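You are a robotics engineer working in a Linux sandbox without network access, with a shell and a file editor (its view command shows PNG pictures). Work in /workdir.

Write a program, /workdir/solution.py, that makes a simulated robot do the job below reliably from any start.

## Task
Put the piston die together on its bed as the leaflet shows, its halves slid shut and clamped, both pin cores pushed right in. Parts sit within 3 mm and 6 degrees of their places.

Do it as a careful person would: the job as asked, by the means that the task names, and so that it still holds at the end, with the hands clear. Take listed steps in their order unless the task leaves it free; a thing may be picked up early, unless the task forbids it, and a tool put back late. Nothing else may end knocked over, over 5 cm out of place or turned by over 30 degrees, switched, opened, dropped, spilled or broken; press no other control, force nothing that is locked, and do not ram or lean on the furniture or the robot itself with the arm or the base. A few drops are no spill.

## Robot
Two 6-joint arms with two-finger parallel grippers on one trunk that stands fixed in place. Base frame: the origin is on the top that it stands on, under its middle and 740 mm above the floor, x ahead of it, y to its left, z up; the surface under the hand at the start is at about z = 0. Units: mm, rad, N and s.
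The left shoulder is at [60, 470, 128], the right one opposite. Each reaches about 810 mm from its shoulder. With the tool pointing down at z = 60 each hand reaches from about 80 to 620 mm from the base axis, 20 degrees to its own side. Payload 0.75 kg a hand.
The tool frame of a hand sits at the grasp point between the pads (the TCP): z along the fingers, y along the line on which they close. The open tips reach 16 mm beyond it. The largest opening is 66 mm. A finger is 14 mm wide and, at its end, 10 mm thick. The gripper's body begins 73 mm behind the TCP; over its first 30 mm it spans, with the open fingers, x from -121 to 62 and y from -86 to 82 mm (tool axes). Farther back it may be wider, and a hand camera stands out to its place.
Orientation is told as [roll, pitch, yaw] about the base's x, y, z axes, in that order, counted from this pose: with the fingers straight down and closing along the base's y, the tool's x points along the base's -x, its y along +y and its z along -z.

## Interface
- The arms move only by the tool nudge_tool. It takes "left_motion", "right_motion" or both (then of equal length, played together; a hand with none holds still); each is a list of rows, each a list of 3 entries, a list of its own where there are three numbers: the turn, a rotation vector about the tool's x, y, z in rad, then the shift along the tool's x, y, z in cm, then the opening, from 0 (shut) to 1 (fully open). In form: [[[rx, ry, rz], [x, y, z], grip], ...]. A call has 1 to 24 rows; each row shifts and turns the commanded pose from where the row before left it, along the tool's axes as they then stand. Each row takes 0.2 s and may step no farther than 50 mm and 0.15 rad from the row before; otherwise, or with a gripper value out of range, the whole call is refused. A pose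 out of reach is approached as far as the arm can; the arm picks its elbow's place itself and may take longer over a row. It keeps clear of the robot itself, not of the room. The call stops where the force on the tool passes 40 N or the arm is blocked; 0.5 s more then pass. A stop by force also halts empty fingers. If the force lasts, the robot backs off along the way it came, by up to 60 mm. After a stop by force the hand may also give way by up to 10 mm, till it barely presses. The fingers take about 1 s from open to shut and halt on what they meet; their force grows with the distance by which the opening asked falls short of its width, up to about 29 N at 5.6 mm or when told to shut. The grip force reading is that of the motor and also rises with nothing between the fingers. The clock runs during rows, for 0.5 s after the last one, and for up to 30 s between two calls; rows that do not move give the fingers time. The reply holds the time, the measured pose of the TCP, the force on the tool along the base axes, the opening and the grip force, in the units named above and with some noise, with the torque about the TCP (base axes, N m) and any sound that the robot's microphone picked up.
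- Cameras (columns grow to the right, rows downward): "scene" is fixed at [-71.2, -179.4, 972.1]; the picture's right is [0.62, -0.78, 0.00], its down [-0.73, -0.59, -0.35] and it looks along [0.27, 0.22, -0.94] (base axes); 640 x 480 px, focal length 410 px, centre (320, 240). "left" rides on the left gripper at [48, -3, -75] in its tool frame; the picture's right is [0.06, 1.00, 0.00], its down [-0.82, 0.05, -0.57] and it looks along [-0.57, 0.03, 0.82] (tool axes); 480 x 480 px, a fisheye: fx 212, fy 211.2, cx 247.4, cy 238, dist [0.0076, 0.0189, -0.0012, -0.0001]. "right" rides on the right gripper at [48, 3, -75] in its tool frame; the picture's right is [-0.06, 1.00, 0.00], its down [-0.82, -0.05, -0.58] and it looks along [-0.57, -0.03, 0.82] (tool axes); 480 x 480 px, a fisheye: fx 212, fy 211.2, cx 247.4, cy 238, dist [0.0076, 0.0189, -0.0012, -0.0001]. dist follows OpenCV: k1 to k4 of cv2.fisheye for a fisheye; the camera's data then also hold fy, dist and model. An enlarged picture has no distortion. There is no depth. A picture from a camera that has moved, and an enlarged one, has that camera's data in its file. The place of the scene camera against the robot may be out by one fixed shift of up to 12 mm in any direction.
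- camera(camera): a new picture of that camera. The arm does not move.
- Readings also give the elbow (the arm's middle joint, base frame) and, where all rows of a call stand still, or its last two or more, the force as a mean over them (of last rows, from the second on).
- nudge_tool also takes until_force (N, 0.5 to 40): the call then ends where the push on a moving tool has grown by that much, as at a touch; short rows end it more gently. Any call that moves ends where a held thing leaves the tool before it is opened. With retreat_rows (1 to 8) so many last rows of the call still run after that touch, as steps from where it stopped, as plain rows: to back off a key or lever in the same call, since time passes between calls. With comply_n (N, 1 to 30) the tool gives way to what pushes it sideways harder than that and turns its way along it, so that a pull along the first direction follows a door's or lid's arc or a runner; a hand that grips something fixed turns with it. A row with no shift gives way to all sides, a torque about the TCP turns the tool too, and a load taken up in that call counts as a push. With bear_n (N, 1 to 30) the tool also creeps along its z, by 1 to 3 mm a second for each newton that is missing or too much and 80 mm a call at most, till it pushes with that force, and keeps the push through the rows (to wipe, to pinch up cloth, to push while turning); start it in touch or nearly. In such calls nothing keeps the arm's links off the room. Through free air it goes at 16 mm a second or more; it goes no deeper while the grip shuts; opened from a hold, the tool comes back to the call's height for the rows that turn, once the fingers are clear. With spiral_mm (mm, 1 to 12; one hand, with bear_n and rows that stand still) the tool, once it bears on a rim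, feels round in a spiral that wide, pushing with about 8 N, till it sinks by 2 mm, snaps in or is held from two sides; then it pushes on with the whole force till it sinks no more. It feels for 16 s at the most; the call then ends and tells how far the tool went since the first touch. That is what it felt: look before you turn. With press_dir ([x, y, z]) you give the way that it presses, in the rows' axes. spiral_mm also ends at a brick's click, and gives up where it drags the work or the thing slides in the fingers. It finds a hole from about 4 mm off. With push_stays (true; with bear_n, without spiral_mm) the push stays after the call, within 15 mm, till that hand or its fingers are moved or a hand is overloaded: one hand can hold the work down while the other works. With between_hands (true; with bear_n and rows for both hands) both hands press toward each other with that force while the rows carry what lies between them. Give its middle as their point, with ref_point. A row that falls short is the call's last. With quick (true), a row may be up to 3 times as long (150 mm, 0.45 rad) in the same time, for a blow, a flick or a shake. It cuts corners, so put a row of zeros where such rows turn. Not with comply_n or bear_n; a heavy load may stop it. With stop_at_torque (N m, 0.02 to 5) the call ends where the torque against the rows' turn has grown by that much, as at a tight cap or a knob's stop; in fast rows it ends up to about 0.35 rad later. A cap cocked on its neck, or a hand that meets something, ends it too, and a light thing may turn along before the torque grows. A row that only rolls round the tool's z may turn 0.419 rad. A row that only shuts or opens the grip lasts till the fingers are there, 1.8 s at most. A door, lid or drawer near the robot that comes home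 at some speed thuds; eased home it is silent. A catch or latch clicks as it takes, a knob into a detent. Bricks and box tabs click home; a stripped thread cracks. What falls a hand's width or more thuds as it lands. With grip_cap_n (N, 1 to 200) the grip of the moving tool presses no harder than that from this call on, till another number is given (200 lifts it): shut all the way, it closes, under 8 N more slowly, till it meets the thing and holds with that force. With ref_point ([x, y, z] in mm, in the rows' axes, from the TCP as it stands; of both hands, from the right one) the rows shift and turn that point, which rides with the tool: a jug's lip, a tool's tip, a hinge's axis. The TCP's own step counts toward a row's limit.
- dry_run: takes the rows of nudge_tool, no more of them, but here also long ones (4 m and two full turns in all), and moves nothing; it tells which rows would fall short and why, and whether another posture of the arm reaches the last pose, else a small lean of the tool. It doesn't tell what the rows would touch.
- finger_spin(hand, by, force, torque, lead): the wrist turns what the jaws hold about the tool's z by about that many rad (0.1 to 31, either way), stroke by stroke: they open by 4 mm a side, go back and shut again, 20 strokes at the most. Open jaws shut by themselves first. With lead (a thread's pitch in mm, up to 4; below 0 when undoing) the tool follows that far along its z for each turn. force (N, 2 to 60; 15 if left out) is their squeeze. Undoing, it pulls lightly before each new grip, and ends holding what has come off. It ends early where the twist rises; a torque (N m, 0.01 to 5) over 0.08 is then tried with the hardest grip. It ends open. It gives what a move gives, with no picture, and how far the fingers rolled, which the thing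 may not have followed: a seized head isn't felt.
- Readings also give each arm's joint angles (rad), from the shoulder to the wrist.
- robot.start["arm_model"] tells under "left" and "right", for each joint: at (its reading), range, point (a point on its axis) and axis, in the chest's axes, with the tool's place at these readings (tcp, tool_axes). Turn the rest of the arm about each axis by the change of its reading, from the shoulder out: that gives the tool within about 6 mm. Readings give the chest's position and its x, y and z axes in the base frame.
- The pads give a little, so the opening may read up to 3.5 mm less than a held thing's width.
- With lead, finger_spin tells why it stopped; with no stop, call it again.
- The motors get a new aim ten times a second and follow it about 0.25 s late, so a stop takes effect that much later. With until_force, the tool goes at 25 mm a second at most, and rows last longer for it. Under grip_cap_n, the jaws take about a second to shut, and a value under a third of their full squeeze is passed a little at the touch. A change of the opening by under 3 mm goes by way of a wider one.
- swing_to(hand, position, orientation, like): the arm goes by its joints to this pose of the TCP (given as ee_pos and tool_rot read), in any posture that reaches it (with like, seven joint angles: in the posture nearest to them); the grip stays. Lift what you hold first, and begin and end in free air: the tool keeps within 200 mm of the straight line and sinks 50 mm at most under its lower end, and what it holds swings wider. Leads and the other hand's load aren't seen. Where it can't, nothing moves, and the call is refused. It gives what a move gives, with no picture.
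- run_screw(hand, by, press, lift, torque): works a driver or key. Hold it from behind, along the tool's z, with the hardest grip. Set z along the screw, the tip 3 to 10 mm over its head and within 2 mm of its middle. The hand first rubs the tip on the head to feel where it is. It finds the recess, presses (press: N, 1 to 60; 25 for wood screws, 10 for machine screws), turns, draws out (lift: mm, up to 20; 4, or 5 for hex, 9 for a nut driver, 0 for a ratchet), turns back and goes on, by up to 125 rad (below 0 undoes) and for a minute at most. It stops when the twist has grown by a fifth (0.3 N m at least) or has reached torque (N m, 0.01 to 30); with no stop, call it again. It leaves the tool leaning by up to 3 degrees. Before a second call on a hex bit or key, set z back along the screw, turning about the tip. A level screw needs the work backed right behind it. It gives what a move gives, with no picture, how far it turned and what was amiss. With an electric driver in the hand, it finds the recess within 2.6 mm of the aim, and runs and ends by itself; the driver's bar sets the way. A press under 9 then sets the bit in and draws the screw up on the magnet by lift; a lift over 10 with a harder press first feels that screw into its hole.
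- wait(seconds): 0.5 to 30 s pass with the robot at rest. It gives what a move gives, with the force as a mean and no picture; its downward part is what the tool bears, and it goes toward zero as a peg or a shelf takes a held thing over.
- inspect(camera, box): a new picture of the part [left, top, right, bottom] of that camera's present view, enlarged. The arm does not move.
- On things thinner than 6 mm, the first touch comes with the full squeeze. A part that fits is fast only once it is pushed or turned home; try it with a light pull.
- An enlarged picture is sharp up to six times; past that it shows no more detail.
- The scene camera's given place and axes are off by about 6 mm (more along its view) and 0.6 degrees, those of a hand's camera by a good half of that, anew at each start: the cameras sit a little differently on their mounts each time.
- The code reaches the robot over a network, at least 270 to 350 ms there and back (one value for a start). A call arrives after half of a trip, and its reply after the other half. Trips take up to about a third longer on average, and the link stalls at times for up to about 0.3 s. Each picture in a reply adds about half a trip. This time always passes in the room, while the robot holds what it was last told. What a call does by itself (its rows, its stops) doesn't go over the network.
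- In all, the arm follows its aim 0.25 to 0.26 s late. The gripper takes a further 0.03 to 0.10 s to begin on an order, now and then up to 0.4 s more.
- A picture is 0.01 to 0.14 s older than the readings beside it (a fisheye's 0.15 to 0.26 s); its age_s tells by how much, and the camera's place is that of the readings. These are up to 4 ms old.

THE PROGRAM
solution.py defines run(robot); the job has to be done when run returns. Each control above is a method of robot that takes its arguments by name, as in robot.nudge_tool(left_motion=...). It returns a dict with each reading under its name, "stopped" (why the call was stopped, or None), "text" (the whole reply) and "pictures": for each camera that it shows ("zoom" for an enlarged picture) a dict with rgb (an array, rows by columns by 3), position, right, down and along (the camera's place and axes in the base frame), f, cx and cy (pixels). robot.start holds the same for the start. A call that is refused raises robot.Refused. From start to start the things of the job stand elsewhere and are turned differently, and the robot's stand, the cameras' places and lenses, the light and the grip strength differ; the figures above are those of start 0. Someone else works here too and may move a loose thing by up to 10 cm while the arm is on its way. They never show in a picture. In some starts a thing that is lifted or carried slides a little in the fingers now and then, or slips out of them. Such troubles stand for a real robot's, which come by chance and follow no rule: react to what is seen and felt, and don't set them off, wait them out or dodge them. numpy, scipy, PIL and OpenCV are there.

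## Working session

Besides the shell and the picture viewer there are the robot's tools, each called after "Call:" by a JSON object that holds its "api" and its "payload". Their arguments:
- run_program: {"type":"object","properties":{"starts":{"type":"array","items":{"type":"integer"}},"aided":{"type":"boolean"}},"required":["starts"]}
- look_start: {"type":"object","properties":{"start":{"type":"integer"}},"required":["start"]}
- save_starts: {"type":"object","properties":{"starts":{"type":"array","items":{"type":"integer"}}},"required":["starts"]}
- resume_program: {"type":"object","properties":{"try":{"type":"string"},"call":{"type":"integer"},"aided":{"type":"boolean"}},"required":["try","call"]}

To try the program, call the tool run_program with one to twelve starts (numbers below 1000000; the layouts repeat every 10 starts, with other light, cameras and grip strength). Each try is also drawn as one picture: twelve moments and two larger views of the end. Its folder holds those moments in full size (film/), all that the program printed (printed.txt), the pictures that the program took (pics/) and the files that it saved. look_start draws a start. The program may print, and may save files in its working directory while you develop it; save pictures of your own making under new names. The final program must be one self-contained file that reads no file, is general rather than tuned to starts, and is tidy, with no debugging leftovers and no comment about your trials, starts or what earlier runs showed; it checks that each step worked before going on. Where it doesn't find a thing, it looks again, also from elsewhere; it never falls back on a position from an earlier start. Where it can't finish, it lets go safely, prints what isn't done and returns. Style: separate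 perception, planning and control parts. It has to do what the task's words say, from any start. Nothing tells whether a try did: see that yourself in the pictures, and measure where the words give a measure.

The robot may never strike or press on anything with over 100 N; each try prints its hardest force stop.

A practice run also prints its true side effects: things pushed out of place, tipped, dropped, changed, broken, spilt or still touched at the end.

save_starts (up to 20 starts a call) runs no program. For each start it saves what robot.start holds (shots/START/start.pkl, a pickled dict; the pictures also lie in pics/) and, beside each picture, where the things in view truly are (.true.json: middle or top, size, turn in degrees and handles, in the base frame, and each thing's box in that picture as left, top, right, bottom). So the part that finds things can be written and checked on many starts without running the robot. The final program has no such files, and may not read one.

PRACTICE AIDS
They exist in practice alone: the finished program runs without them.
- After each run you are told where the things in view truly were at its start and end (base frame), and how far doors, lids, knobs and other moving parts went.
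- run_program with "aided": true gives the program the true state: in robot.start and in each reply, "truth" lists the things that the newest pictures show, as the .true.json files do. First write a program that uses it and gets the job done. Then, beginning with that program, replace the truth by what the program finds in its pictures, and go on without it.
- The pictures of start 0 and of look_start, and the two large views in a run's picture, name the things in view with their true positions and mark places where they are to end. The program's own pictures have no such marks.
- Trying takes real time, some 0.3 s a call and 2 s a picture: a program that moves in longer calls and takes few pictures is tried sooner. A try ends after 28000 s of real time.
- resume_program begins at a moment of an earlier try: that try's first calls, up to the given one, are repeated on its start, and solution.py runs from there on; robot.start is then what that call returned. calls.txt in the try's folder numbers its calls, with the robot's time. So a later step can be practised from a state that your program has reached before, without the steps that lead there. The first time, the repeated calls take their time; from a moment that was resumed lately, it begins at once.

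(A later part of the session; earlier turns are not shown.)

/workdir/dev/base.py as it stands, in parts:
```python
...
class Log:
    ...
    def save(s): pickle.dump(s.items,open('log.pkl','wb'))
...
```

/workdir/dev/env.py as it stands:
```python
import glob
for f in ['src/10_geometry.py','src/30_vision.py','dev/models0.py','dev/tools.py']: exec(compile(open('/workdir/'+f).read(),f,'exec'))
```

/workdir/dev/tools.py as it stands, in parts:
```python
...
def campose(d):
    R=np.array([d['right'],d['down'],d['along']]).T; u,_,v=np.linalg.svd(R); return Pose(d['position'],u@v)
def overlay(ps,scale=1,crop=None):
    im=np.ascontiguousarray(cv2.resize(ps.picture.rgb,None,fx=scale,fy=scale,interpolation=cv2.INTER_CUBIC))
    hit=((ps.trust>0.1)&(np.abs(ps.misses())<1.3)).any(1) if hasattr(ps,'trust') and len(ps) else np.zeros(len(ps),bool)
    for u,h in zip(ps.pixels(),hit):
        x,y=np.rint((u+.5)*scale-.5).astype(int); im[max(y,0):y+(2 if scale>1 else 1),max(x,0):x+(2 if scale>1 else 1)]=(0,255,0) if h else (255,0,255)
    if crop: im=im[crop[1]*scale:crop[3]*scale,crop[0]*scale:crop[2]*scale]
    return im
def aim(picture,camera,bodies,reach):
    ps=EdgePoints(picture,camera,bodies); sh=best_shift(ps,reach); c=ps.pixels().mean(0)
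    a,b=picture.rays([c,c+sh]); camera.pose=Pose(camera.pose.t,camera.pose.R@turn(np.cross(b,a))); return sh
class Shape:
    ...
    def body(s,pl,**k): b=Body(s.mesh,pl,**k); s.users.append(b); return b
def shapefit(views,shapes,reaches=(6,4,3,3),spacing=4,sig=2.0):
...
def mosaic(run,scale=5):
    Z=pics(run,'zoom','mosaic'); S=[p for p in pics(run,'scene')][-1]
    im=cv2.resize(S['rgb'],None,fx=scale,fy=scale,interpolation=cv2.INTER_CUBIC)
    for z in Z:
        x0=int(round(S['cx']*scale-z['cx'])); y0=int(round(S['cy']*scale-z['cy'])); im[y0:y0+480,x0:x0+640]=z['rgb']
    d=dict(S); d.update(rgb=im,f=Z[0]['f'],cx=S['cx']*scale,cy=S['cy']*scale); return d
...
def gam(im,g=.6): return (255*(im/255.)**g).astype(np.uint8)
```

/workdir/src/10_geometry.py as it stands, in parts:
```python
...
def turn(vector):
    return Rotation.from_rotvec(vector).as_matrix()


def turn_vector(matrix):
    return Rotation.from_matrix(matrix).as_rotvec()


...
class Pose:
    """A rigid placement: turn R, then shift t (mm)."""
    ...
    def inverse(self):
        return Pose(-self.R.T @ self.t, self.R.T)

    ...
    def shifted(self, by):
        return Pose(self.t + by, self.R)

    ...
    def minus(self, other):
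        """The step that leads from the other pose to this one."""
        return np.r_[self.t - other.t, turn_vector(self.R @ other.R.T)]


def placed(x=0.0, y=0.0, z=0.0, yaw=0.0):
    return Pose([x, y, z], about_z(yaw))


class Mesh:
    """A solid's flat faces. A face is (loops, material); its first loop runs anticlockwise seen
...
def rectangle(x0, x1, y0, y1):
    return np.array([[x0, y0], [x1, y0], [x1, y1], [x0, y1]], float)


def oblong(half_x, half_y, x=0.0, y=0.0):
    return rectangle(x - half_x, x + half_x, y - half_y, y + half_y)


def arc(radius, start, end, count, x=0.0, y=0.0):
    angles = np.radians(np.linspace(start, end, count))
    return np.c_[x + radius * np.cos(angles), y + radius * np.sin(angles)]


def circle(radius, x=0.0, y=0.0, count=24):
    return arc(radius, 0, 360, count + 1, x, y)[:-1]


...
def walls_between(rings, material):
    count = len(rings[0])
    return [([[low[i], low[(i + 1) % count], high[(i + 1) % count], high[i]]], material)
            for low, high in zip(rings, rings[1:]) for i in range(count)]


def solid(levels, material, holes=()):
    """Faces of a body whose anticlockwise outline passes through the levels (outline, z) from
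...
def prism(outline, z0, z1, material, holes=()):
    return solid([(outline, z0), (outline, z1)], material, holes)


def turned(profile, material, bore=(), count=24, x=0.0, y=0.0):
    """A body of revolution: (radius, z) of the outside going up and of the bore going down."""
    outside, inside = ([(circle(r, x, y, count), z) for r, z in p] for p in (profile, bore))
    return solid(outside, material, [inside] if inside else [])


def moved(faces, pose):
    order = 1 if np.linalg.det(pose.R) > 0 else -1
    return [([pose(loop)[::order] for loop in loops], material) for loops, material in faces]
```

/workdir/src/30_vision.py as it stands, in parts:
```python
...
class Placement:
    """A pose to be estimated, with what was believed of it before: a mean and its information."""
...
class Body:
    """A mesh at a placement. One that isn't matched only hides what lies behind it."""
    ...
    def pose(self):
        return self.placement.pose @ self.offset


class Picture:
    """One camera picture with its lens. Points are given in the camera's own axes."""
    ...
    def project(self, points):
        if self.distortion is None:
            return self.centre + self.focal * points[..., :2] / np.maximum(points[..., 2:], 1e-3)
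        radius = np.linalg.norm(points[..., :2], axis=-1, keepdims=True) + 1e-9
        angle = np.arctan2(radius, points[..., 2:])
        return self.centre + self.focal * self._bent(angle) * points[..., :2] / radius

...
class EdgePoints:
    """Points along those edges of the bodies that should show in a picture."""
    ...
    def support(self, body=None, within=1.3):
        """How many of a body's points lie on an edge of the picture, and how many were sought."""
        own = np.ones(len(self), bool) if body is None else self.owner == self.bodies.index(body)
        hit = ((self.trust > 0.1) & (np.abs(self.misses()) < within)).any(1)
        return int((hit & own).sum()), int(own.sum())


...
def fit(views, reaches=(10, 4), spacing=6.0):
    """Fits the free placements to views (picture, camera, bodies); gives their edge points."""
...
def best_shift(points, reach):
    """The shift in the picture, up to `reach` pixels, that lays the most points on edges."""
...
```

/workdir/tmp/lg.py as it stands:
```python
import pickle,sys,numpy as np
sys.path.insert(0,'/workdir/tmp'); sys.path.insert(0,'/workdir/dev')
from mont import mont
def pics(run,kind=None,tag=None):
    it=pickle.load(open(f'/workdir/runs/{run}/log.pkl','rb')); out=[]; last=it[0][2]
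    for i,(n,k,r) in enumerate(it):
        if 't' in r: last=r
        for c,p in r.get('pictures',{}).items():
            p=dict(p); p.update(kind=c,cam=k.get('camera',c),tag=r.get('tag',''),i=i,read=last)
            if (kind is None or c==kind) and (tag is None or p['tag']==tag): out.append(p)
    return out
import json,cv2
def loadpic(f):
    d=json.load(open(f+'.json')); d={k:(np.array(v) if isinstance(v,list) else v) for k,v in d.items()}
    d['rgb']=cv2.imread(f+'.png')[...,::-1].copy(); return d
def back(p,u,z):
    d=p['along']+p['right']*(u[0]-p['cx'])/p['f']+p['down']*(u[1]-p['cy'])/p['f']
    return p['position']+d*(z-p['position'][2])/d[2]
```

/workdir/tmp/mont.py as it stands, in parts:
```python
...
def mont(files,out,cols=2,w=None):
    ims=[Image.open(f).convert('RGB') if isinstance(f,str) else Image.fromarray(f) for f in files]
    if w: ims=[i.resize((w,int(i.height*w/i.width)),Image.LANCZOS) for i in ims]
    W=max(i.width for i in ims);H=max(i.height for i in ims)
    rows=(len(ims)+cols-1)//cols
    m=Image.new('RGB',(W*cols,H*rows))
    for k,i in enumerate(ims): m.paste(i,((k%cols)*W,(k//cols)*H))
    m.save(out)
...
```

View /workdir/tmp/a.png

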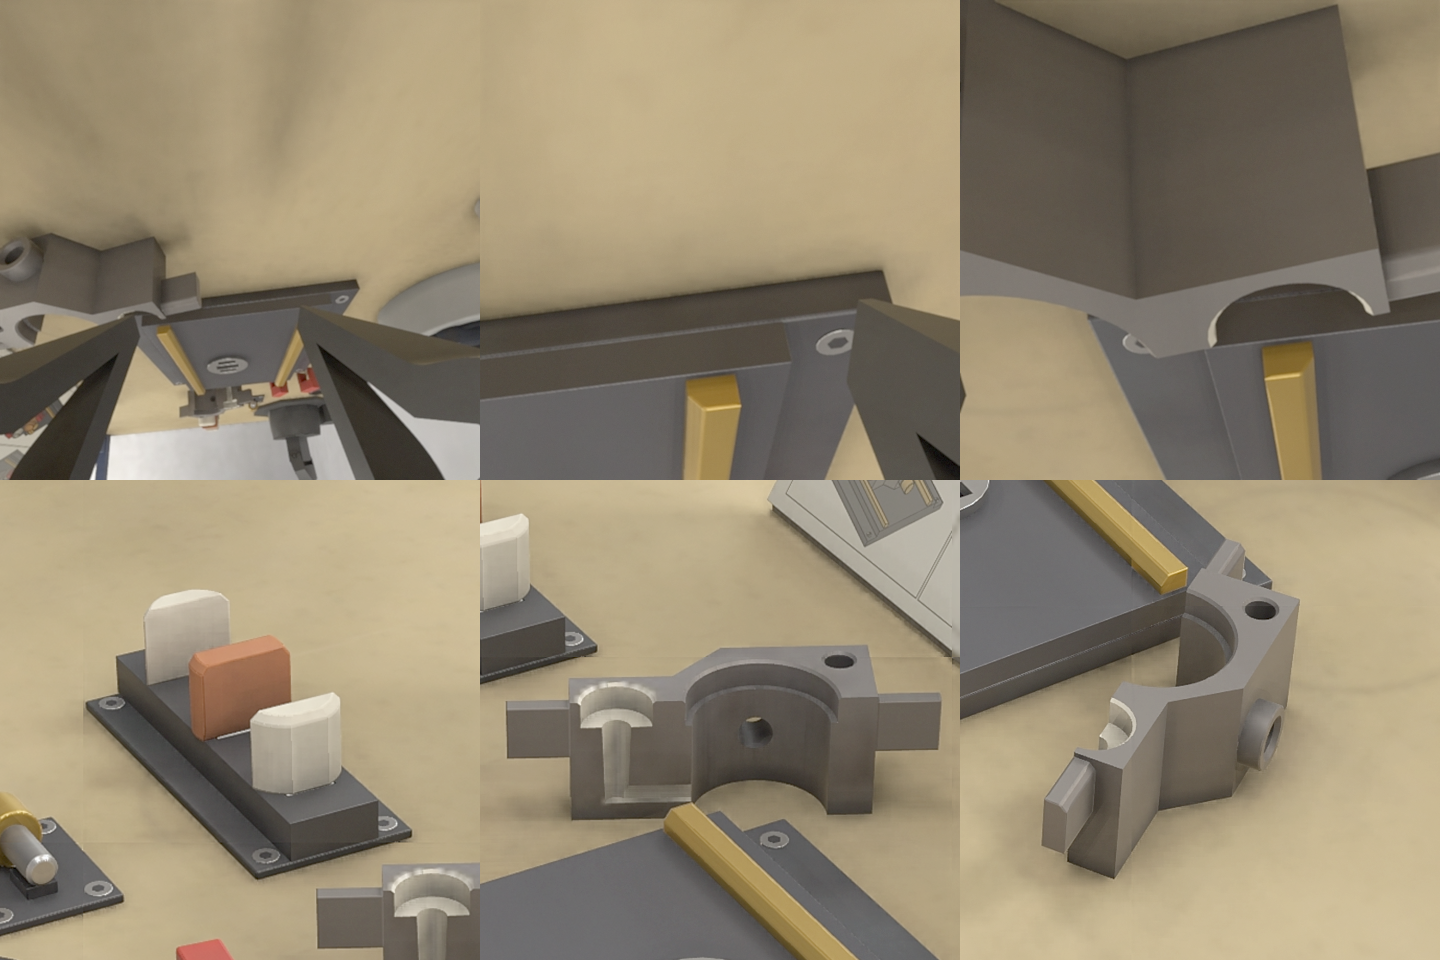

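```bash
cd /workdir; cat > dev/models0.py <<'EOF'
# parametric models for measuring
TABLE,DARK,STEEL,BRASS,IRON,CREAM,RUST,RED,BLUE,PINK,CLAY,WHITE,BLACK=range(13)
LAY=Pose(R=turn([-np.pi/2,0,0]))  # z -> +y
def bolt(x,y,z,r=4.8,h=0.6): return turned([(r,z),(r,z+h)],STEEL,count=16,x=x,y=y)
def bed(fx0=-115,fx1=91,fy=98,fz=10,bx0=-89,bx1=65,bz=20,r0=-67.5,r1=43.5,rw=10,rt=2,rh=6,rh2=8,ry=96,dr=23,dz=24,mx=13,my=5,sx=9.8,sy=4.3,so=12.6,boltx0=-105,boltx1=81,bolty=88,br=4.8,bh=.6):
    f=prism(rectangle(fx0,fx1,-fy,fy),0,fz,DARK)+prism(rectangle(bx0,bx1,-fy,fy),fz,bz,DARK)
    for x0,x1,a,b in ((r0-rw,r0,0,rt),(r1,r1+rw,rt,0)):
        f+=solid([(rectangle(x0,x1,-ry,ry),bz),(rectangle(x0,x1,-ry,ry),bz+rh),(rectangle(x0+a,x1-b,-ry,ry),bz+rh2)],BRASS)
    holes=[[(oblong(a,b,0,y),dz),(oblong(a,b,0,y),dz-3.5)] for a,b,y in ((mx,my,0),(sx,sy,so),(sx,sy,-so))]
    f+=prism(circle(dr,count=28),bz,dz,STEEL,holes)
    for x in (boltx0,boltx1):
        for y in (-bolty,bolty): f+=bolt(x,y,fz,br,bh)
    return f
def plate(hx,hy,z,bx,by,br):
    return prism(oblong(hx,hy),0,z,DARK)+[f for x in (-bx,bx) for y in (-by,by) for f in bolt(x,y,z,br)]
def corerack(hx=31.5,hy=75,z=3,bx=24.5,by=68,br=4.8,kx=19,ky=74,kz=17): return plate(hx,hy,z,bx,by,br)+prism(oblong(kx,ky),z,kz,DARK)
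def pinrack(hx=26,hy=32,z=3,bx=19,by=25,br=4.8): return plate(hx,hy,z,bx,by,br)
def dowelrack(hx=52,hy=17,z=3,bx=45,by=10,br=4.8,kx=38,ky=12,kz=14): return plate(hx,hy,z,bx,by,br)+prism(oblong(kx,ky),z,kz,DARK)
def segment(r,y0,y1,n=4):
    a0,a1=np.degrees(np.arcsin([y0/r,y1/r])); return np.r_[arc(r,a0,a1,n),arc(r,180-a1,180-a0,n)]
def side(r=19,y0=6.2,y1=17,h=34,c=3,cz=3,y2=15,tx=9,ty=3.5,to=12.6,tz=12):
    return solid([(segment(r,y0,y1),0),(segment(r,y0,y1),h-cz),(segment(r-c,y0,y2),h)],CREAM)+prism(oblong(tx,ty,0,to),-tz,0,CREAM)
def wedge(r=19,y=6,h=34,c=3,cz=3,y2=5,tx=12,ty=4.2,tz=12):
    return solid([(segment(r,-y,y,3),0),(segment(r,-y,y,3),h-cz),(segment(r-c,-y2,y2,3),h)],RUST)+prism(oblong(tx,ty),-tz,0,RUST)
def half(x0=-67,x1=43,ya=35,xc=-7,yc=38,xd=-31,yd=17,ye=16,rb=23.5,rr=27,zr=38,h=48,hx=32,hy=25,hr=5.6,bx=-50,br=13,bz=37,t0=-87,t1=63,ty=7,tz0=22,tz1=46,tc=3,tcz=3,pr=11,py=44,pz=22,ph=6.8,px=0,sr=5):
    def outline(r,b): return np.r_[[[x1,0],[x1,ya],[xc,yc],[xd,yd],[x0,ye],[x0,0]],arc(b,180,0,11,bx),arc(r,180,0,15)]
    f=prism(outline(rb,sr),0,bz-1,IRON)+prism(outline(rb,br),bz-1,zr,IRON)+prism(outline(rr,br),zr,h,IRON,[[(circle(hr,hx,hy,16),h),(circle(hr,hx,hy,16),zr+1)]])
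    for a,b in ((t0,x0),(x1,t1)): f+=solid([(rectangle(a,b,0,ty),tz0),(rectangle(a,b,0,ty),tz1-tcz),(rectangle(a,b,0,ty-tc),tz1)],IRON)
    return f+moved(turned([(pr,30),(pr,py)],IRON,[(ph,py),(ph,38.5)]),Pose([px,0,pz])@LAY)
def clamp(hx=15,hy=8,h=34,s=7.3,zs=20,s0=10,zc=5,ly=7.7,lx=14.8):
    f=prism(oblong(hx,hy),zs,h,RED)
    for k in (0,180): f+=moved(solid([(rectangle(s0,lx,-ly,ly),0),(rectangle(s,lx,-ly,ly),zc),(rectangle(s,lx,-ly,ly),zs)],RED),placed(yaw=k))
    return f
def pin(r=6,R=11,l=26,c=1,L=18,C=1): return moved(turned([(r-c,-l),(r,c-l),(r,0)],STEEL)+turned([(R-C,0),(R,C),(R,L-C),(R-C,L)],BRASS),LAY)
def dowel(r=5,c=1.2,h=30): return turned([(r-c,0),(r,c),(r,h-c),(r-c,h)],STEEL,count=20)
def ring(R=26,r=21,h=10): return turned([(R,0),(R,h)],BLACK,[(r,h),(r,0)],32)
def crown(R=32,hx=32,hy=25,hr=6,e=9.5,t=8,B=18,b=14,h=24,zb=9,c=8,a=65):
    o=np.r_[arc(R,a+20,340-a,15),arc(e,-a-20,0,6,hx,-hy),arc(e,0,a+20,6,hx,hy)]
    return prism(o,0,t,BLUE,[[(circle(hr,hx,y,16),t),(circle(hr,hx,y,16),0)] for y in (-hy,hy)])+turned([(B,t),(B,h)],BLUE,[(b,h),(b,zb),(c,zb),(c,t+.2)],32)
def foam(r=12,h=17,c=1): return turned([(r-c,0),(r,c),(r,h-c),(r-c,h)],PINK)
def cup(r0=15,z1=20,r1=15.5,z2=30,r2=21,h=40,R=21,ri=18): return turned([(r0,0),(r1,z1),(r2,z2),(R,h)],CLAY,[(ri,h),(ri-6,15)],32)
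def sleeve(r=13,ri=8.5,h=36): return turned([(r,0),(r,h)],WHITE,[(ri,h),(ri,0)],32)
MIRROR=Pose(R=np.diag([1.,-1,1]))
def rhalf(**k): return moved(half(**k),MIRROR)
rhalf.__signature__=__import__('inspect').signature(half)
EOF
cat > tmp/t1.py <<'EOF'
exec(open('dev/env.py').read())
import json,pickle,os
S={f.__name__:Shape(f) for f in (bed,corerack,pinrack,dowelrack,side,wedge,half,rhalf,clamp,pin,dowel,ring,crown,foam,cup,sleeve)}
S['side'].free=[k for k in S['side'].free if k[0]!='t']; S['wedge'].free=[k for k in S['wedge'].free if k[0]!='t']
def world(start):
    T=json.load(open(f'shots/{start}/pics/000_scene.true.json'))['things']; dy=T[2]['centre'][1]-320; B={}
    flat=lambda p,s=.4,a=.4:Placement(p,[s,s,.01,.01,.01,a])
    def add(n,shape,pl,off=None): B[n]=S[shape].body(pl,offset=off)
    o=Pose([0,dy,0])
    for n,sh in (('bed','bed'),('cr','corerack'),('p1','pinrack'),('p2','pinrack'),('dr','dowelrack')): add(n,sh,Placement(o@FIX[n],[1,.5,.01,.01,.01,.01] if n=='bed' else [.3,.3,.01,.01,.01,.01]))
    for i,t in enumerate(T):
        n=t['name']; x,y,z=t['centre']; yaw=t['yaw']+90
        if n=='side core': add(f'side{i}','side',flat(placed(x,y,17,yaw+180)),Pose([0,-11.6,0]))
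        elif n=='wedge core': add('wedge','wedge',flat(placed(x,y,17,yaw)))
        elif n=='left die half': add('lh','half',flat(placed(x,y,0,yaw)),Pose([12,-22,0]))
        elif n=='right die half': add('rh','rhalf',flat(placed(x,y,0,yaw)),Pose([12,22,0]))
        elif n=='die clamp': add(f'clamp{i}','clamp',flat(placed(x,y,0,yaw-90)))
        elif n=='pin core': add(f'pin{i}','pin',Placement(placed(x,y,15,yaw-90),[.4,.5,.4,.1,.1,.1]),Pose([0,4,0]))
        elif n=='dowel': add(f'dowel{i}','dowel',flat(placed(x,y,4)))
        elif n=='crown die': add('crown','crown',flat(placed(x,y,0,yaw),1),Pose([-5,0,0]))
        else: k={'ring insert':'ring','feeder sleeve':'sleeve','foam filter':'foam','pouring cup':'cup'}[n]; add(k,k,flat(placed(x,y,0,yaw)))
    return B
FIX=dict(bed=placed(210,0),cr=placed(275,320),p1=placed(170,286),p2=placed(170,-286),dr=placed(230,-385))
if __name__=='__main__':
    views=[]; WB={}
    for st in (1,3,7,12):
        m=mosaic(f'006_start{st}'); B=WB[st]=world(st); bodies=list(B.values())
        small=dict(m); small.update(rgb=cv2.resize(m['rgb'],None,fx=.2,fy=.2,interpolation=cv2.INTER_AREA),f=m['f']/5,cx=m['cx']/5,cy=m['cy']/5)
        cam=Placement(campose(m),[6,6,6,.6,.6,.6]); pa=Picture(small); pm=Picture(m)
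        sh=aim(pa,cam,bodies,15); fit([(pa,cam,bodies)],(5,4,3),3); ps=fit([(pm,cam,bodies)],(10,6))
        d=cam.pose.minus(cam.prior); print(st,sh,d[:3],np.degrees(d[3:]),[p.support() for p in ps])
        views.append((pm,cam,bodies))
    sets=shapefit(views,list(S.values()),(10,8,6,4,3),sig=1.5)
    for st,B in WB.items(): print(st,{k:B[k].placement.pose.t[:2] for k in FIX})
    ims=[]
    for p,st in zip(sets,WB):
        im=overlay(p); np.save(f'tmp/ov{st}.npy',im); pickle.dump((p.camera.pose.t,p.camera.pose.R,p.picture.focal,p.picture.centre),open(f'tmp/cam{st}.pkl','wb'))
    pickle.dump({k:s.p for k,s in S.items()},open('tmp/shapes.pkl','wb'))
    def c(i,name,half):
        p=sets[i]; b=list(WB.values())[i][name]; q=p.camera.pose.inverse(b.pose(b.mesh.centre)); u=p.picture.project(q).astype(int); h=int(half*p.picture.focal[0]/q[2])
        return cv2.resize(gam(overlay(p)[max(0,u[1]-h):u[1]+h,max(0,u[0]-h):u[0]+h]),(480,480),interpolation=cv2.INTER_CUBIC)
    mont([c(1,'lh',80),c(1,'rh',70),c(1,'cr',80),c(3,'rh',80),c(1,'crown',50),c(1,'cup',40)],'tmp/a.png',3)
EOF
time python3 tmp/t1.py
```

```text
1 [ 9 -5] [-5.18  0.85  7.06] [ 0.96 -0.3   0.38] [(2196, 3966)]
3 [0 2] [3.77 2.89 2.1 ] [-0.17 -0.11  0.23] [(2748, 5099)]
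7 [-2  3] [-11.41   4.5    7.36] [-0.52 -0.28  0.35] [(2869, 4144)]
12 [5 1] [-9.1   7.03 -7.64] [-0.09 -0.89  0.31] [(2638, 4128)]
bed fx0=-114.67, fx1=89.24, fy=97.86, fz=10.40, bx0=-89.84, bx1=63.86, bz=21.19, r0=-68.69, r1=43.24, rw=8.54, rt=0.12, rh=6.02?, rh2=7.81, ry=95.99, dr=23.56, dz=26.21, mx=12.79, my=4.81, sx=9.60, sy=4.06, so=12.79, boltx0=-103.87, boltx1=79.03, bolty=87.00, br=4.99, bh=0.52
corerack hx=31.72, hy=74.91, z=3.02, bx=23.75, by=66.98, br=5.07, kx=17.77, ky=74.87, kz=19.05
pinrack hx=25.66, hy=31.78, z=3.17, bx=18.96, by=25.00, br=4.98
dowelrack hx=51.63, hy=17.88, z=3.05, bx=44.01, by=9.94, br=4.96, kx=36.78, ky=12.78, kz=12.90
side r=19.20, y0=6.58, y1=17.37?, h=33.28, c=2.41, cz=3.67?, y2=15.90
wedge r=18.67, y=6.08, h=33.16, c=1.89, cz=3.39?, y2=5.89
half x0=-65.84, x1=40.10, ya=35.87, xc=-11.79, yc=35.82, xd=-29.92, yd=16.89, ye=16.71, rb=23.92, rr=26.57, zr=37.75, h=47.49, hx=28.71, hy=25.91, hr=5.31, bx=-49.91, br=12.27, bz=38.74, t0=-87.57, t1=61.92, ty=7.56, tz0=25.92, tz1=45.51, tc=2.03, tcz=1.99, pr=11.44, py=44.15, pz=20.56?, ph=7.63, px=-0.38, sr=4.65
rhalf x0=-65.58, x1=40.45, ya=35.69, xc=-11.59, yc=35.80, xd=-29.69, yd=16.79, ye=16.72, rb=23.82, rr=26.24, zr=38.09, h=47.29, hx=28.74, hy=25.68, hr=5.11, bx=-49.86, br=12.27, bz=38.98, t0=-87.52, t1=62.04, ty=7.75, tz0=25.86, tz1=45.54, tc=1.79, tcz=1.89, pr=8.06, py=44.22, pz=20.97, ph=7.95, px=-1.18, sr=4.70
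clamp hx=14.78, hy=7.44, h=33.03, s=8.64, zs=17.15, s0=10.48, zc=3.64?, ly=7.92, lx=14.94
pin r=6.12, R=10.40, l=26.01, c=1.53, L=17.66, C=-0.06
dowel r=3.98, c=0.09, h=28.68
ring R=25.79, r=21.24, h=8.43
crown R=31.00, hx=28.92, hy=25.94, hr=5.88, e=10.42, t=9.24, B=18.75, b=13.24, h=22.52, zb=9.81, c=8.40, a=71.97?
foam r=11.99, h=15.16, c=0.00
cup r0=15.87, z1=20.00?, r1=15.50?, z2=30.07?, r2=20.47?, h=39.75, R=21.08, ri=17.90
sleeve r=13.09, ri=7.91, h=34.23
1 {'bed': array([209.98,  -0.07]), 'cr': array([275.07, 319.85]), 'p1': array([169.97, 285.95]), 'p2': array([ 169.79, -286.03]), 'dr': array([ 229.88, -385.1 ])}
3 {'bed': array([210.1,  50. ]), 'cr': array([275.1 , 370.06]), 'p1': array([170.09, 336.  ]), 'p2': array([ 169.92, -235.95]), 'dr': array([ 229.88, -334.83])}
7 {'bed': array([209.94, -49.96]), 'cr': array([274.94, 270.01]), 'p1': array([169.97, 236.01]), 'p2': array([ 169.92, -336.01]), 'dr': array([ 229.99, -435.13])}
12 {'bed': array([209.79,  49.97]), 'cr': array([274.74, 369.85]), 'p1': array([169.92, 335.96]), 'p2': array([ 169.76, -236.11]), 'dr': array([ 229.69, -335.09])}
real	1m15.107s
user	1m42.705s
sys	0m3.990s
```

View /workdir/tmp/a.png

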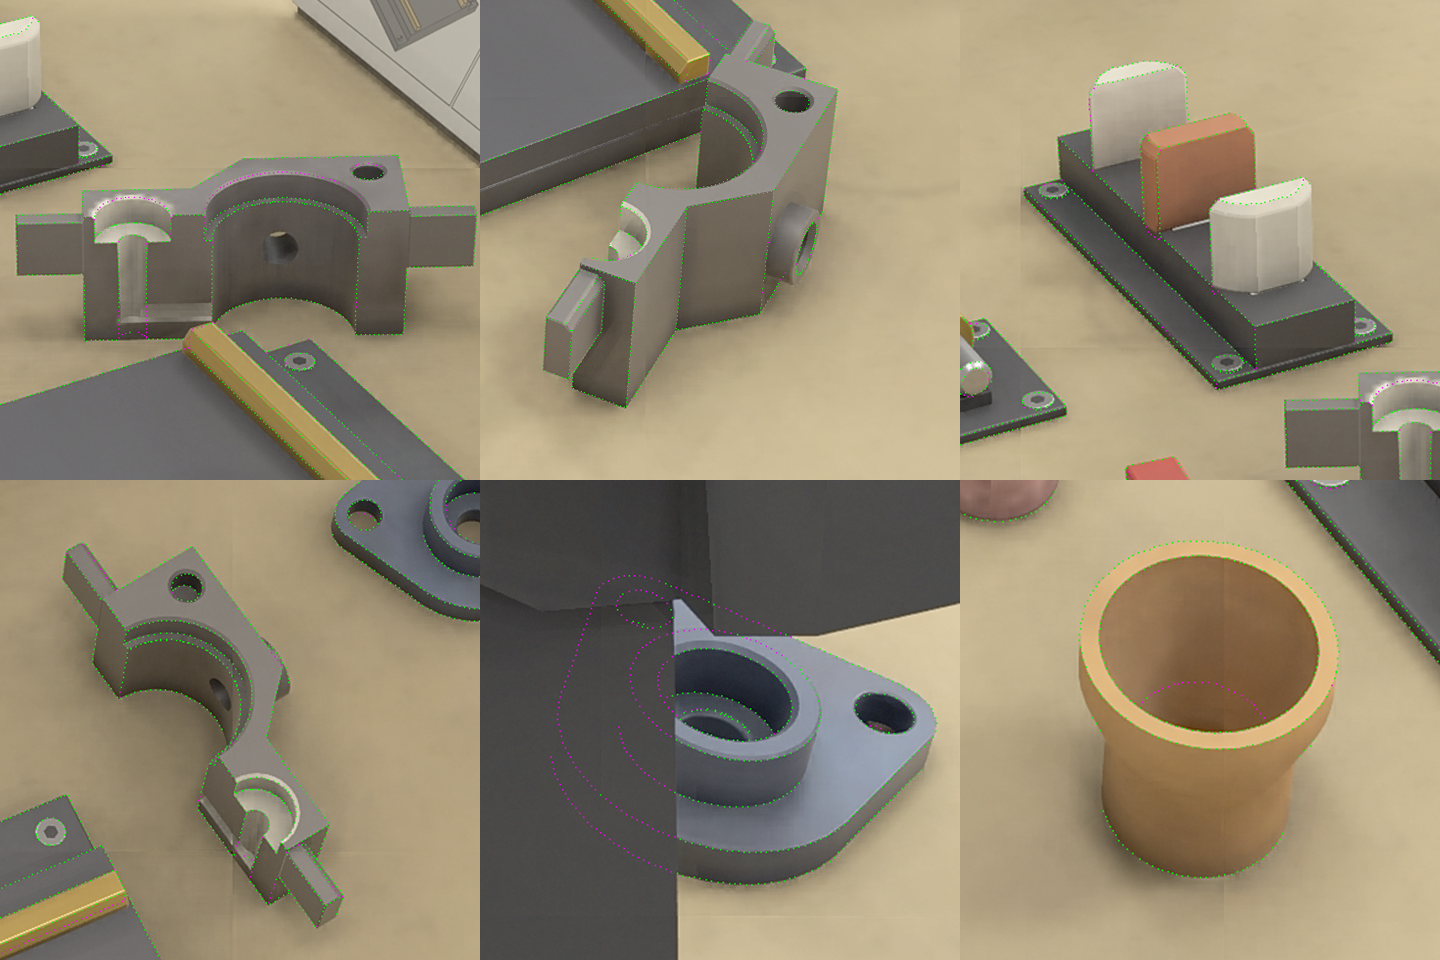

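```bash
cd /workdir; cat > tmp/t2.py <<'EOF'
exec(open('dev/env.py').read())
F=pics('005_start9',None,'fingers')
up=lambda im:cv2.resize(gam(im,.45),None,fx=1.5,fy=1.5,interpolation=cv2.INTER_CUBIC)
mont([up(F[i]['rgb']) for i in (0,1,4,5)],'tmp/a.png',2)
for i in (1,5): print({k:v for k,v in F[i].items() if k in('f','cx','cy')},F[i]['read']['right_finger_gap'])
import pickle
for h in ('left','right'):
  for st in range(6):
    s=pickle.load(open(f'shots/{st}/start.pkl','rb')); T=Pose(s[h+'_ee_pos'],Rotation.from_euler('xyz',s[h+'_tool_rot']).as_matrix()@np.diag([-1.,1,-1])); M=T.inverse@campose(s['pictures'][h]); print(h,M.t,np.degrees(turn_vector(M.R)),s['pictures'][h]['f'],s['pictures'][h]['cx'])
EOF
python3 tmp/t2.py
```

```text
{'f': 491.0, 'cx': 244.1, 'cy': 270.0} 65.9
{'f': 491.0, 'cx': 244.1, 'cy': 270.0} 26.2
left [ 48.39  -3.36 -73.73] [-28.07 -26.33  83.67] 212.0 247.4
left [ 47.14  -2.83 -73.65] [-28.07 -26.37  83.6 ] 212.0 247.4
left [ 47.14  -2.26 -73.32] [-27.99 -26.59  83.6 ] 212.0 247.4
left [ 48.14  -1.97 -72.81] [-28.08 -26.49  83.66] 212.0 247.4
left [ 47.06  -3.96 -73.31] [-28.07 -26.43  83.63] 212.0 247.4
left [ 48.77  -3.76 -73.58] [-27.94 -26.4   83.62] 212.0 247.4
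right [ 48.04   3.37 -74.45] [-26.92 -28.4   90.34] 212.0 247.4
right [ 48.74   2.55 -74.44] [-26.88 -28.5   90.17] 212.0 247.4
right [ 48.35   2.33 -74.44] [-26.85 -28.66  90.18] 212.0 247.4
right [ 47.28   2.49 -74.67] [-26.93 -28.52  90.26] 212.0 247.4
right [ 48.24   3.27 -74.55] [-26.85 -28.36  90.19] 212.0 247.4
right [ 47.71   3.47 -74.51] [-26.84 -28.5   90.22] 212.0 247.4
```

View /workdir/tmp/a.png

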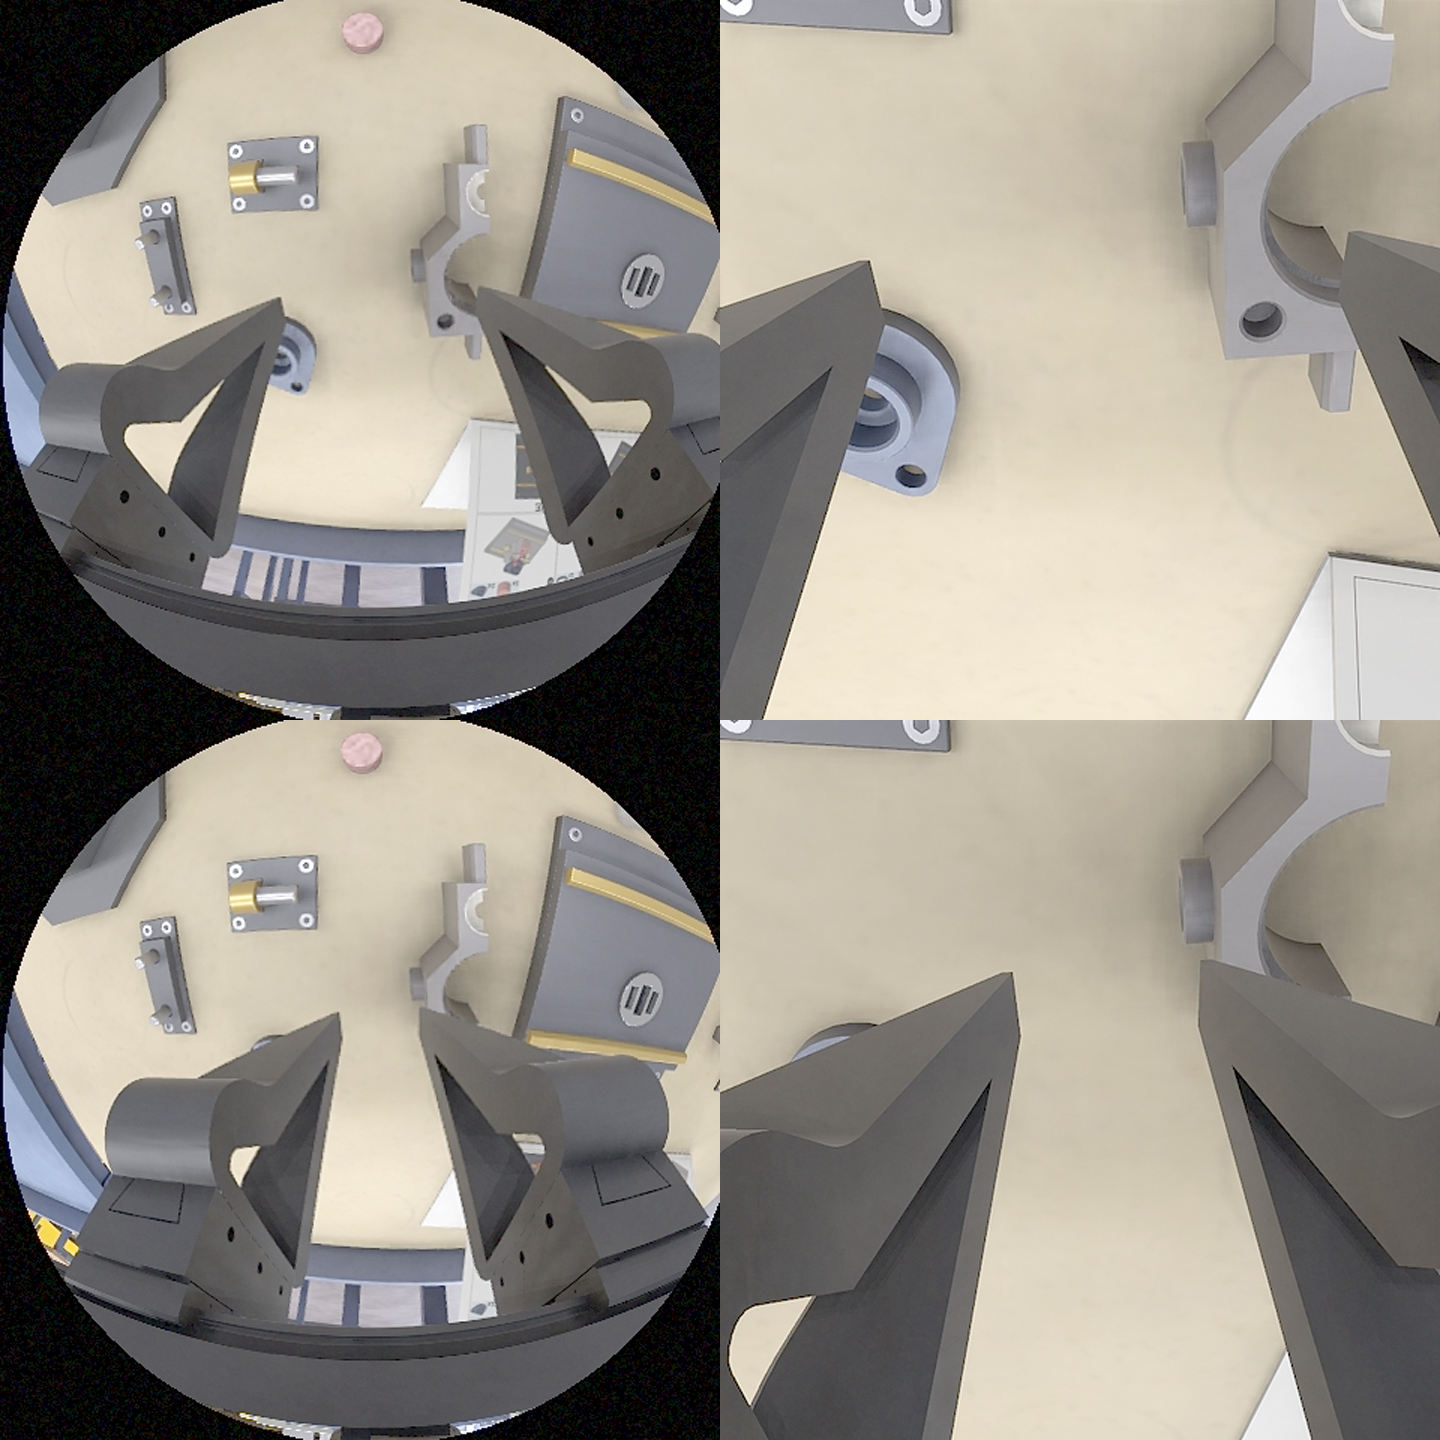

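```bash
cd /workdir; cat > tmp/t2.py <<'EOF'
exec(open('dev/env.py').read())
from scipy.optimize import least_squares
F=pics('005_start9',None,'fingers')
def tool(s,h): return Pose(s[h+'_ee_pos'],Rotation.from_euler('xyz',s[h+'_tool_rot']).as_matrix()@np.diag([-1.,1,-1]))
M=tool(F[0]['read'],'right').inverse@campose(F[0]); print(M.t)
P=[Picture(f) for f in F]
obs={'tipin':[(1,-1,150,262),(1,1,629,232),(5,-1,292,252),(5,1,482,240)],
'tipout':[(1,-1,141,261),(1,1,639,232),(5,-1,283,252),(5,1,492,240)],
'kink':[(1,-1,164,312),(1,1,620,286),(5,-1,300,313),(5,1,479,303)],
'apex':[(1,-1,112,367),(1,1,680,339),(5,-1,271,359),(5,1,514,346)],
'base':[(0,-1,224,553),(0,1,560,540),(4,-1,302,562),(4,1,481,556)],
'holebase':[(0,-1,213,541),(0,1,569,527),(4,-1,294,549),(4,1,487,541)],
'holecorner':[(0,-1,186,421),(0,1,600,402),(4,-1,279,421),(4,1,497,413)],
'ridge':[(0,-1,178,372),(0,1,607,349),(4,-1,272,367),(4,1,498,358)],
'screw':[(0,-1,124,496),(0,1,655,473),(4,-1,231,514),(4,1,549,500)],
'knuck':[(0,-1,68,363),(0,1,705,335),(4,-1,140,359),(4,1,635,336)],
'knuck2':[(0,-1,50,442),(4,-1,115,452),(4,1,662,428)],
'outer':[(0,-1,130,366),(0,1,660,337),(4,-1,225,359),(4,1,550,342)],
}
for k,o in obs.items():
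    def res(x): return np.concatenate([P[i].project(M.inverse([x[0],s*(F[i]['read']['right_finger_gap']/2+x[1])+x[3],x[2]]))-(np.array([u,v])+.5)/1.5+.5 for i,s,u,v in o])
    r=least_squares(res,[5,0,0,0]); print(k,r.x,np.abs(r.fun).max().round(1))
EOF
python3 tmp/t2.py
```

```text
[ 47.82   3.32 -74.72]
tipin [ 7.16 -0.05 20.36  3.87] 1.3
tipout [ 7.17  1.26 20.4   3.92] 0.5
kink [-1.29 -0.27 19.79  3.87] 3.4
apex [1.   1.75 2.42 3.82] 0.7
base [-23.48   6.82 -52.21   3.76] 0.7
holebase [-18.11   7.32 -51.09   3.62] 1.0
holecorner [ 11.18   4.71 -40.27   4.47] 2.7
ridge [ 19.93   4.37 -36.8    4.53] 3.7
screw [ 11.63   7.57 -57.56   3.62] 0.3
knuck [ 26.74  24.16 -42.66   4.76] 1.2
knuck2 [ 16.51  28.95 -52.8    3.91] 0.7
outer [ 26.27   8.4  -43.     4.97] 4.5
```

```bash
cd /workdir; cat >> dev/models0.py <<'EOF'
def finger(w=4.25,t=1.3,W=23,yi=5.8,yo=40,Wo=23,z=16,y0=0,az=-1.5,ax=2,bx=19):
    zb=-45.
    inner=lambda x,h:[x,y0+(yi-y0)*(z-h)/(z-zb),h]
    base=[[-W,yi,zb],[W,yi,zb],[Wo,yo,zb],[-Wo,yo,zb]]; tip=[[-w,y0,z],[w,y0,z],[w,t,z],[-w,t,z]]
    return walls_between([np.array(base),np.array(tip)],BLACK)+[([tip],BLACK),([base[::-1]],BLACK)]
def knuckle(): return prism(rectangle(-28,25,7,48),-72,-44.9,BLACK)
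def palm(): return prism(rectangle(-121,25,-86,86),-103,-69,BLACK)
KN,PALM=Mesh(knuckle()),Mesh(palm())
EOF
cat >> dev/tools.py <<'EOF'
def tool(s,h): return Pose(s[h+'_ee_pos'],Rotation.from_euler('xyz',s[h+'_tool_rot']).as_matrix()@np.diag([-1.,1,-1]))
def fingers(FS,gap,pl,matched=True):
    out=[]
    for yaw in (0,180):
        o=placed(yaw=yaw)@Pose([0,gap/2,0]); out+=[FS.body(pl,offset=o,matched=matched),Body(KN,pl,False,o)]
    return out+[Body(PALM,pl,False)]
EOF
cat > tmp/t2.py <<'EOF'
exec(open('dev/env.py').read())
import pickle
FS=Shape(finger,fixed=('z','az','ax','bx')); O=Placement(Pose()); views=[]; cams={'left':[],'right':[]}
def first(pa,cam,b):
    ps=EdgePoints(pa,cam,b); sh=best_shift(ps,20); cam.pose=cam.pose.shifted(-cam.pose.R@np.r_[sh,0]*90/212); return fit([(pa,cam,b)],(10,6,4),3)
F=pics('005_start9',None,'fingers')
M=tool(F[0]['read'],'right').inverse@campose(F[0]); cam=Placement(M,[3.5,3.5,3.5,.35,.35,.35]); cam.pose=M.shifted([-3,-3.9,-4])
for f in F[:8]: views.append((Picture(f),cam,fingers(FS,f['read']['right_finger_gap'],O)))
sets=shapefit(views,[FS],(20,10,6,4,3),sig=5); print(cam.pose.minus(cam.prior))
FS.p0=dict(FS.p)
for st in range(20):
    s=pickle.load(open(f'shots/{st}/start.pkl','rb'))
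    for h in cams:
        d=s['pictures'][h]; cam=Placement(tool(s,h).inverse@campose(d),[3.5,3.5,3.5,.35,.35,.35]); v=(Picture(d),cam,fingers(FS,s[h+'_finger_gap'],O))
        ps=first(*v); views.append(v); cams[h].append(cam)
sets=shapefit(views,[FS],(4,3,3),sig=5)
for h in cams:
    D=np.array([c.pose.minus(c.prior) for c in cams[h]]); D[:,3:]*=57.3; print(h,D.mean(0),D.std(0)); print(np.array([c.pose.t for c in cams[h]]).mean(0),np.array([c.pose.t for c in cams[h]]).std(0)); print(D[:8])
print([p.support() for p in sets])
mont([gam(overlay(sets[i])) for i in (0,1,7,8,11,12)],'tmp/a.png',3)
EOF
python3 tmp/t2.py
```

```text
finger w=5.16, t=1.30?, W=26.38, yi=6.13, yo=37.99?, Wo=17.17?, y0=-0.18
[-1.58 -3.04 -3.69  0.   -0.01  0.  ]
finger w=5.39, t=0.67, W=25.29, yi=5.55, yo=37.75?, Wo=13.33?, y0=-0.08
left [-1.69 -0.51  0.6  -0.15 -1.01 -0.39] [2.71 1.94 2.84 0.18 0.53 0.31]
[ 46.32  -3.39 -72.69] [2.39 1.99 2.94]
[[-2.66  2.15 -0.97 -0.44 -1.49 -0.15]
 [-3.43 -2.59  3.17 -0.25 -1.87 -0.41]
 [-2.65  0.86  1.06 -0.13 -1.78  0.13]
 [ 3.74 -1.65  4.42 -0.13 -0.3   0.12]
 [ 1.84 -1.38 -3.52 -0.06 -0.42 -0.68]
 [ 0.44  0.45 -3.67 -0.02 -0.4  -0.55]
 [-2.97 -1.91  2.21 -0.21 -1.59 -0.74]
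 [-4.39 -0.96  3.45 -0.21 -1.53 -0.67]]
right [-2.23 -0.76  1.44 -0.06 -0.72  0.16] [2.69 2.63 3.06 0.19 0.48 0.5 ]
[ 45.7    2.09 -73.06] [2.66 2.55 3.07]
[[ 4.15 -1.03 -3.34  0.01  0.36  0.07]
 [ 0.75  3.37 -4.01 -0.32 -0.53  0.79]
 [ 1.12  1.44  0.09 -0.16 -0.34  0.34]
 [ 0.89 -3.68  5.    0.06 -0.47 -1.23]
 [-3.12 -4.67 -0.24  0.23 -1.31  0.01]
 [-7.12 -0.87 -3.13  0.08  0.12 -0.04]
 [-2.75  3.99  5.42 -0.56 -0.54  0.9 ]
 [-2.34 -4.66  1.83 -0.24 -1.19 -0.79]]
[(86, 180), (132, 175), (97, 178), (171, 240), (86, 140), (247, 355), (23, 89), (132, 292), (128, 196), (127, 179), (137, 206), (121, 182), (131, 201), (132, 187), (110, 193), (153, 199), (117, 186), (136, 196), (126, 184), (72, 181), (135, 200), (142, 204), (140, 206), (99, 199), (124, 186), (113, 200), (98, 202), (134, 194), (120, 185), (129, 209), (135, 209), (142, 197), (141, 208), (140, 200), (139, 195), (139, 193), (124, 197), (132, 195), (133, 195), (79, 194), (135, 200), (138, 208), (131, 192), (138, 201), (132, 191), (115, 200), (147, 208), (136, 213)]
```

View /workdir/tmp/a.png

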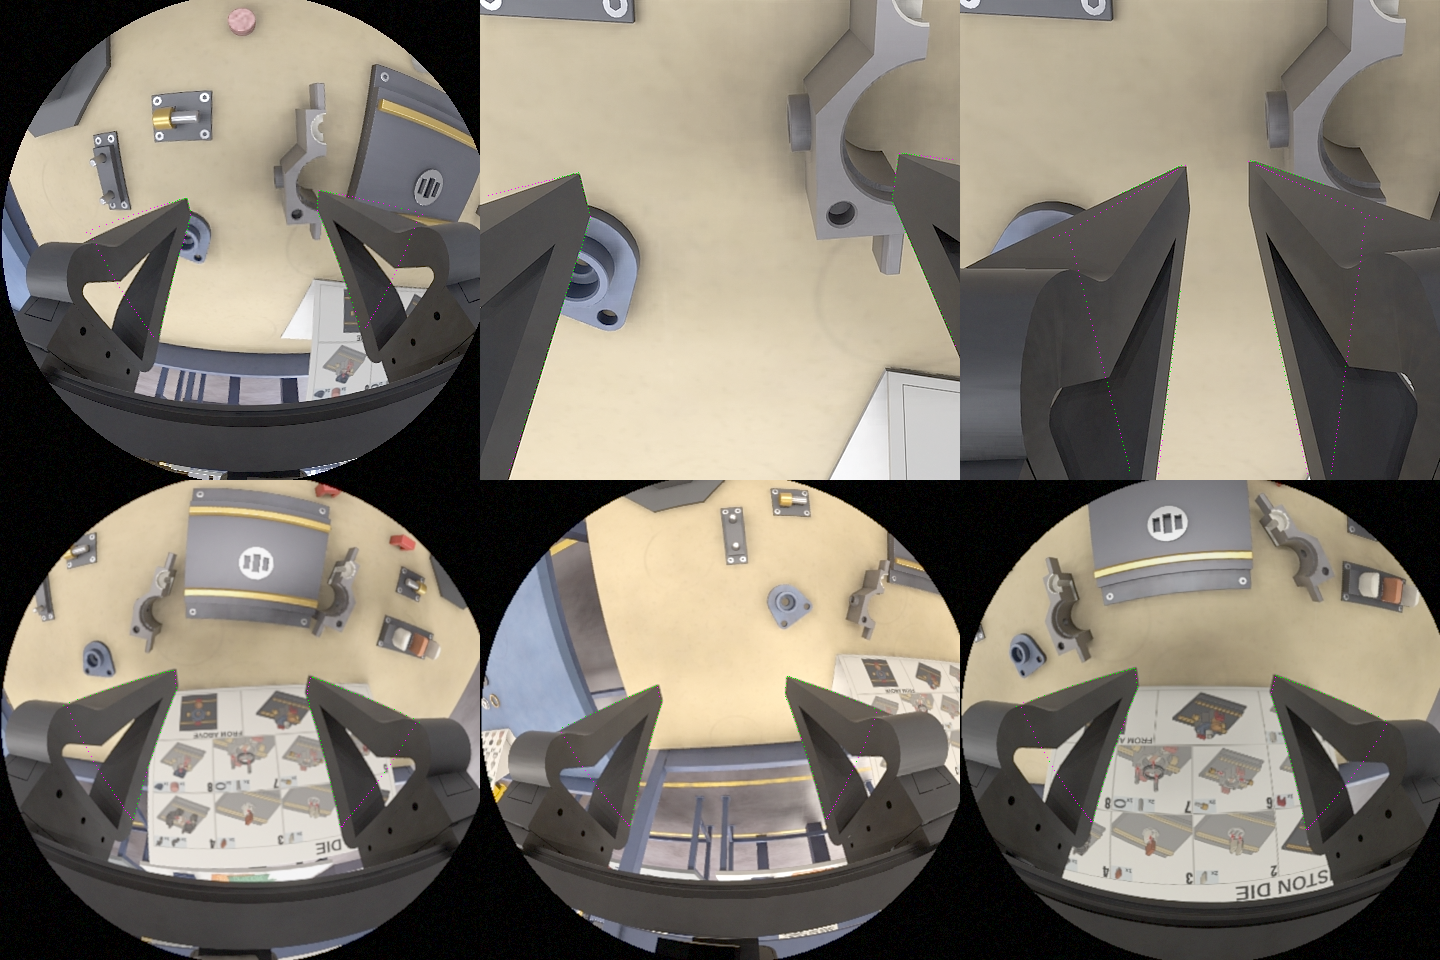

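```bash
cd /workdir; cat > tmp/t2.py <<'EOF'
exec(open('dev/env.py').read())
import pickle
O=Placement(Pose())
F=pics('005_start9',None,'fingers')
M=tool(F[0]['read'],'right').inverse@campose(F[0])
PP=[Picture(f) for f in F[:8]]
for Wo,yo in ((23,18),(23,25),(26,30),(20,30)):
    FS=Shape(finger,fixed=('z','az','ax','bx'),w=5.1,W=26,yi=6,Wo=Wo,yo=yo); views=[]
    cam=Placement(M,[3.5,3.5,3.5,.35,.35,.35]); cam.pose=M.shifted([-1.6,-3,-3.7])
    for f,p in zip(F,PP): views.append((p,cam,fingers(FS,f['read']['right_finger_gap'],O)))
    sets=shapefit(views,[FS],(30,20,10,6,4,3),sig=8); print(cam.pose.minus(cam.prior),[p.support() for p in sets])
mont([gam(overlay(sets[i])) for i in (0,1,3,5,6,7)],'tmp/a.png',3)
EOF
python3 tmp/t2.py
```

```text
finger w=5.18, t=1.30?, W=26.85, yi=6.38, yo=17.64?, Wo=24.30?, y0=-0.31
[-1.1  -2.79 -2.57  0.01 -0.02  0.01] [(90, 195), (139, 174), (104, 194), (176, 235), (101, 163), (222, 318), (29, 103), (109, 272)]
finger w=5.19, t=-0.35, W=26.81, yi=6.37, yo=24.17?, Wo=23.62?, y0=-0.30
[-1.1  -2.81 -2.69  0.01 -0.02  0.01] [(107, 211), (149, 202), (121, 213), (177, 265), (115, 179), (219, 344), (39, 122), (110, 298)]
finger w=5.17, t=1.30?, W=26.85, yi=6.37, yo=29.83?, Wo=25.06?, y0=-0.31
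[-1.14 -2.8  -2.62  0.01 -0.02  0.01] [(91, 201), (139, 174), (111, 203), (175, 238), (102, 174), (219, 317), (40, 119), (109, 270)]
finger w=5.16, t=1.30?, W=26.78, yi=6.34, yo=30.59?, Wo=25.01?, y0=-0.29
[-1.17 -2.85 -2.78  0.01 -0.02  0.01] [(89, 200), (142, 174), (113, 200), (174, 239), (101, 173), (222, 317), (41, 117), (111, 266)]
```

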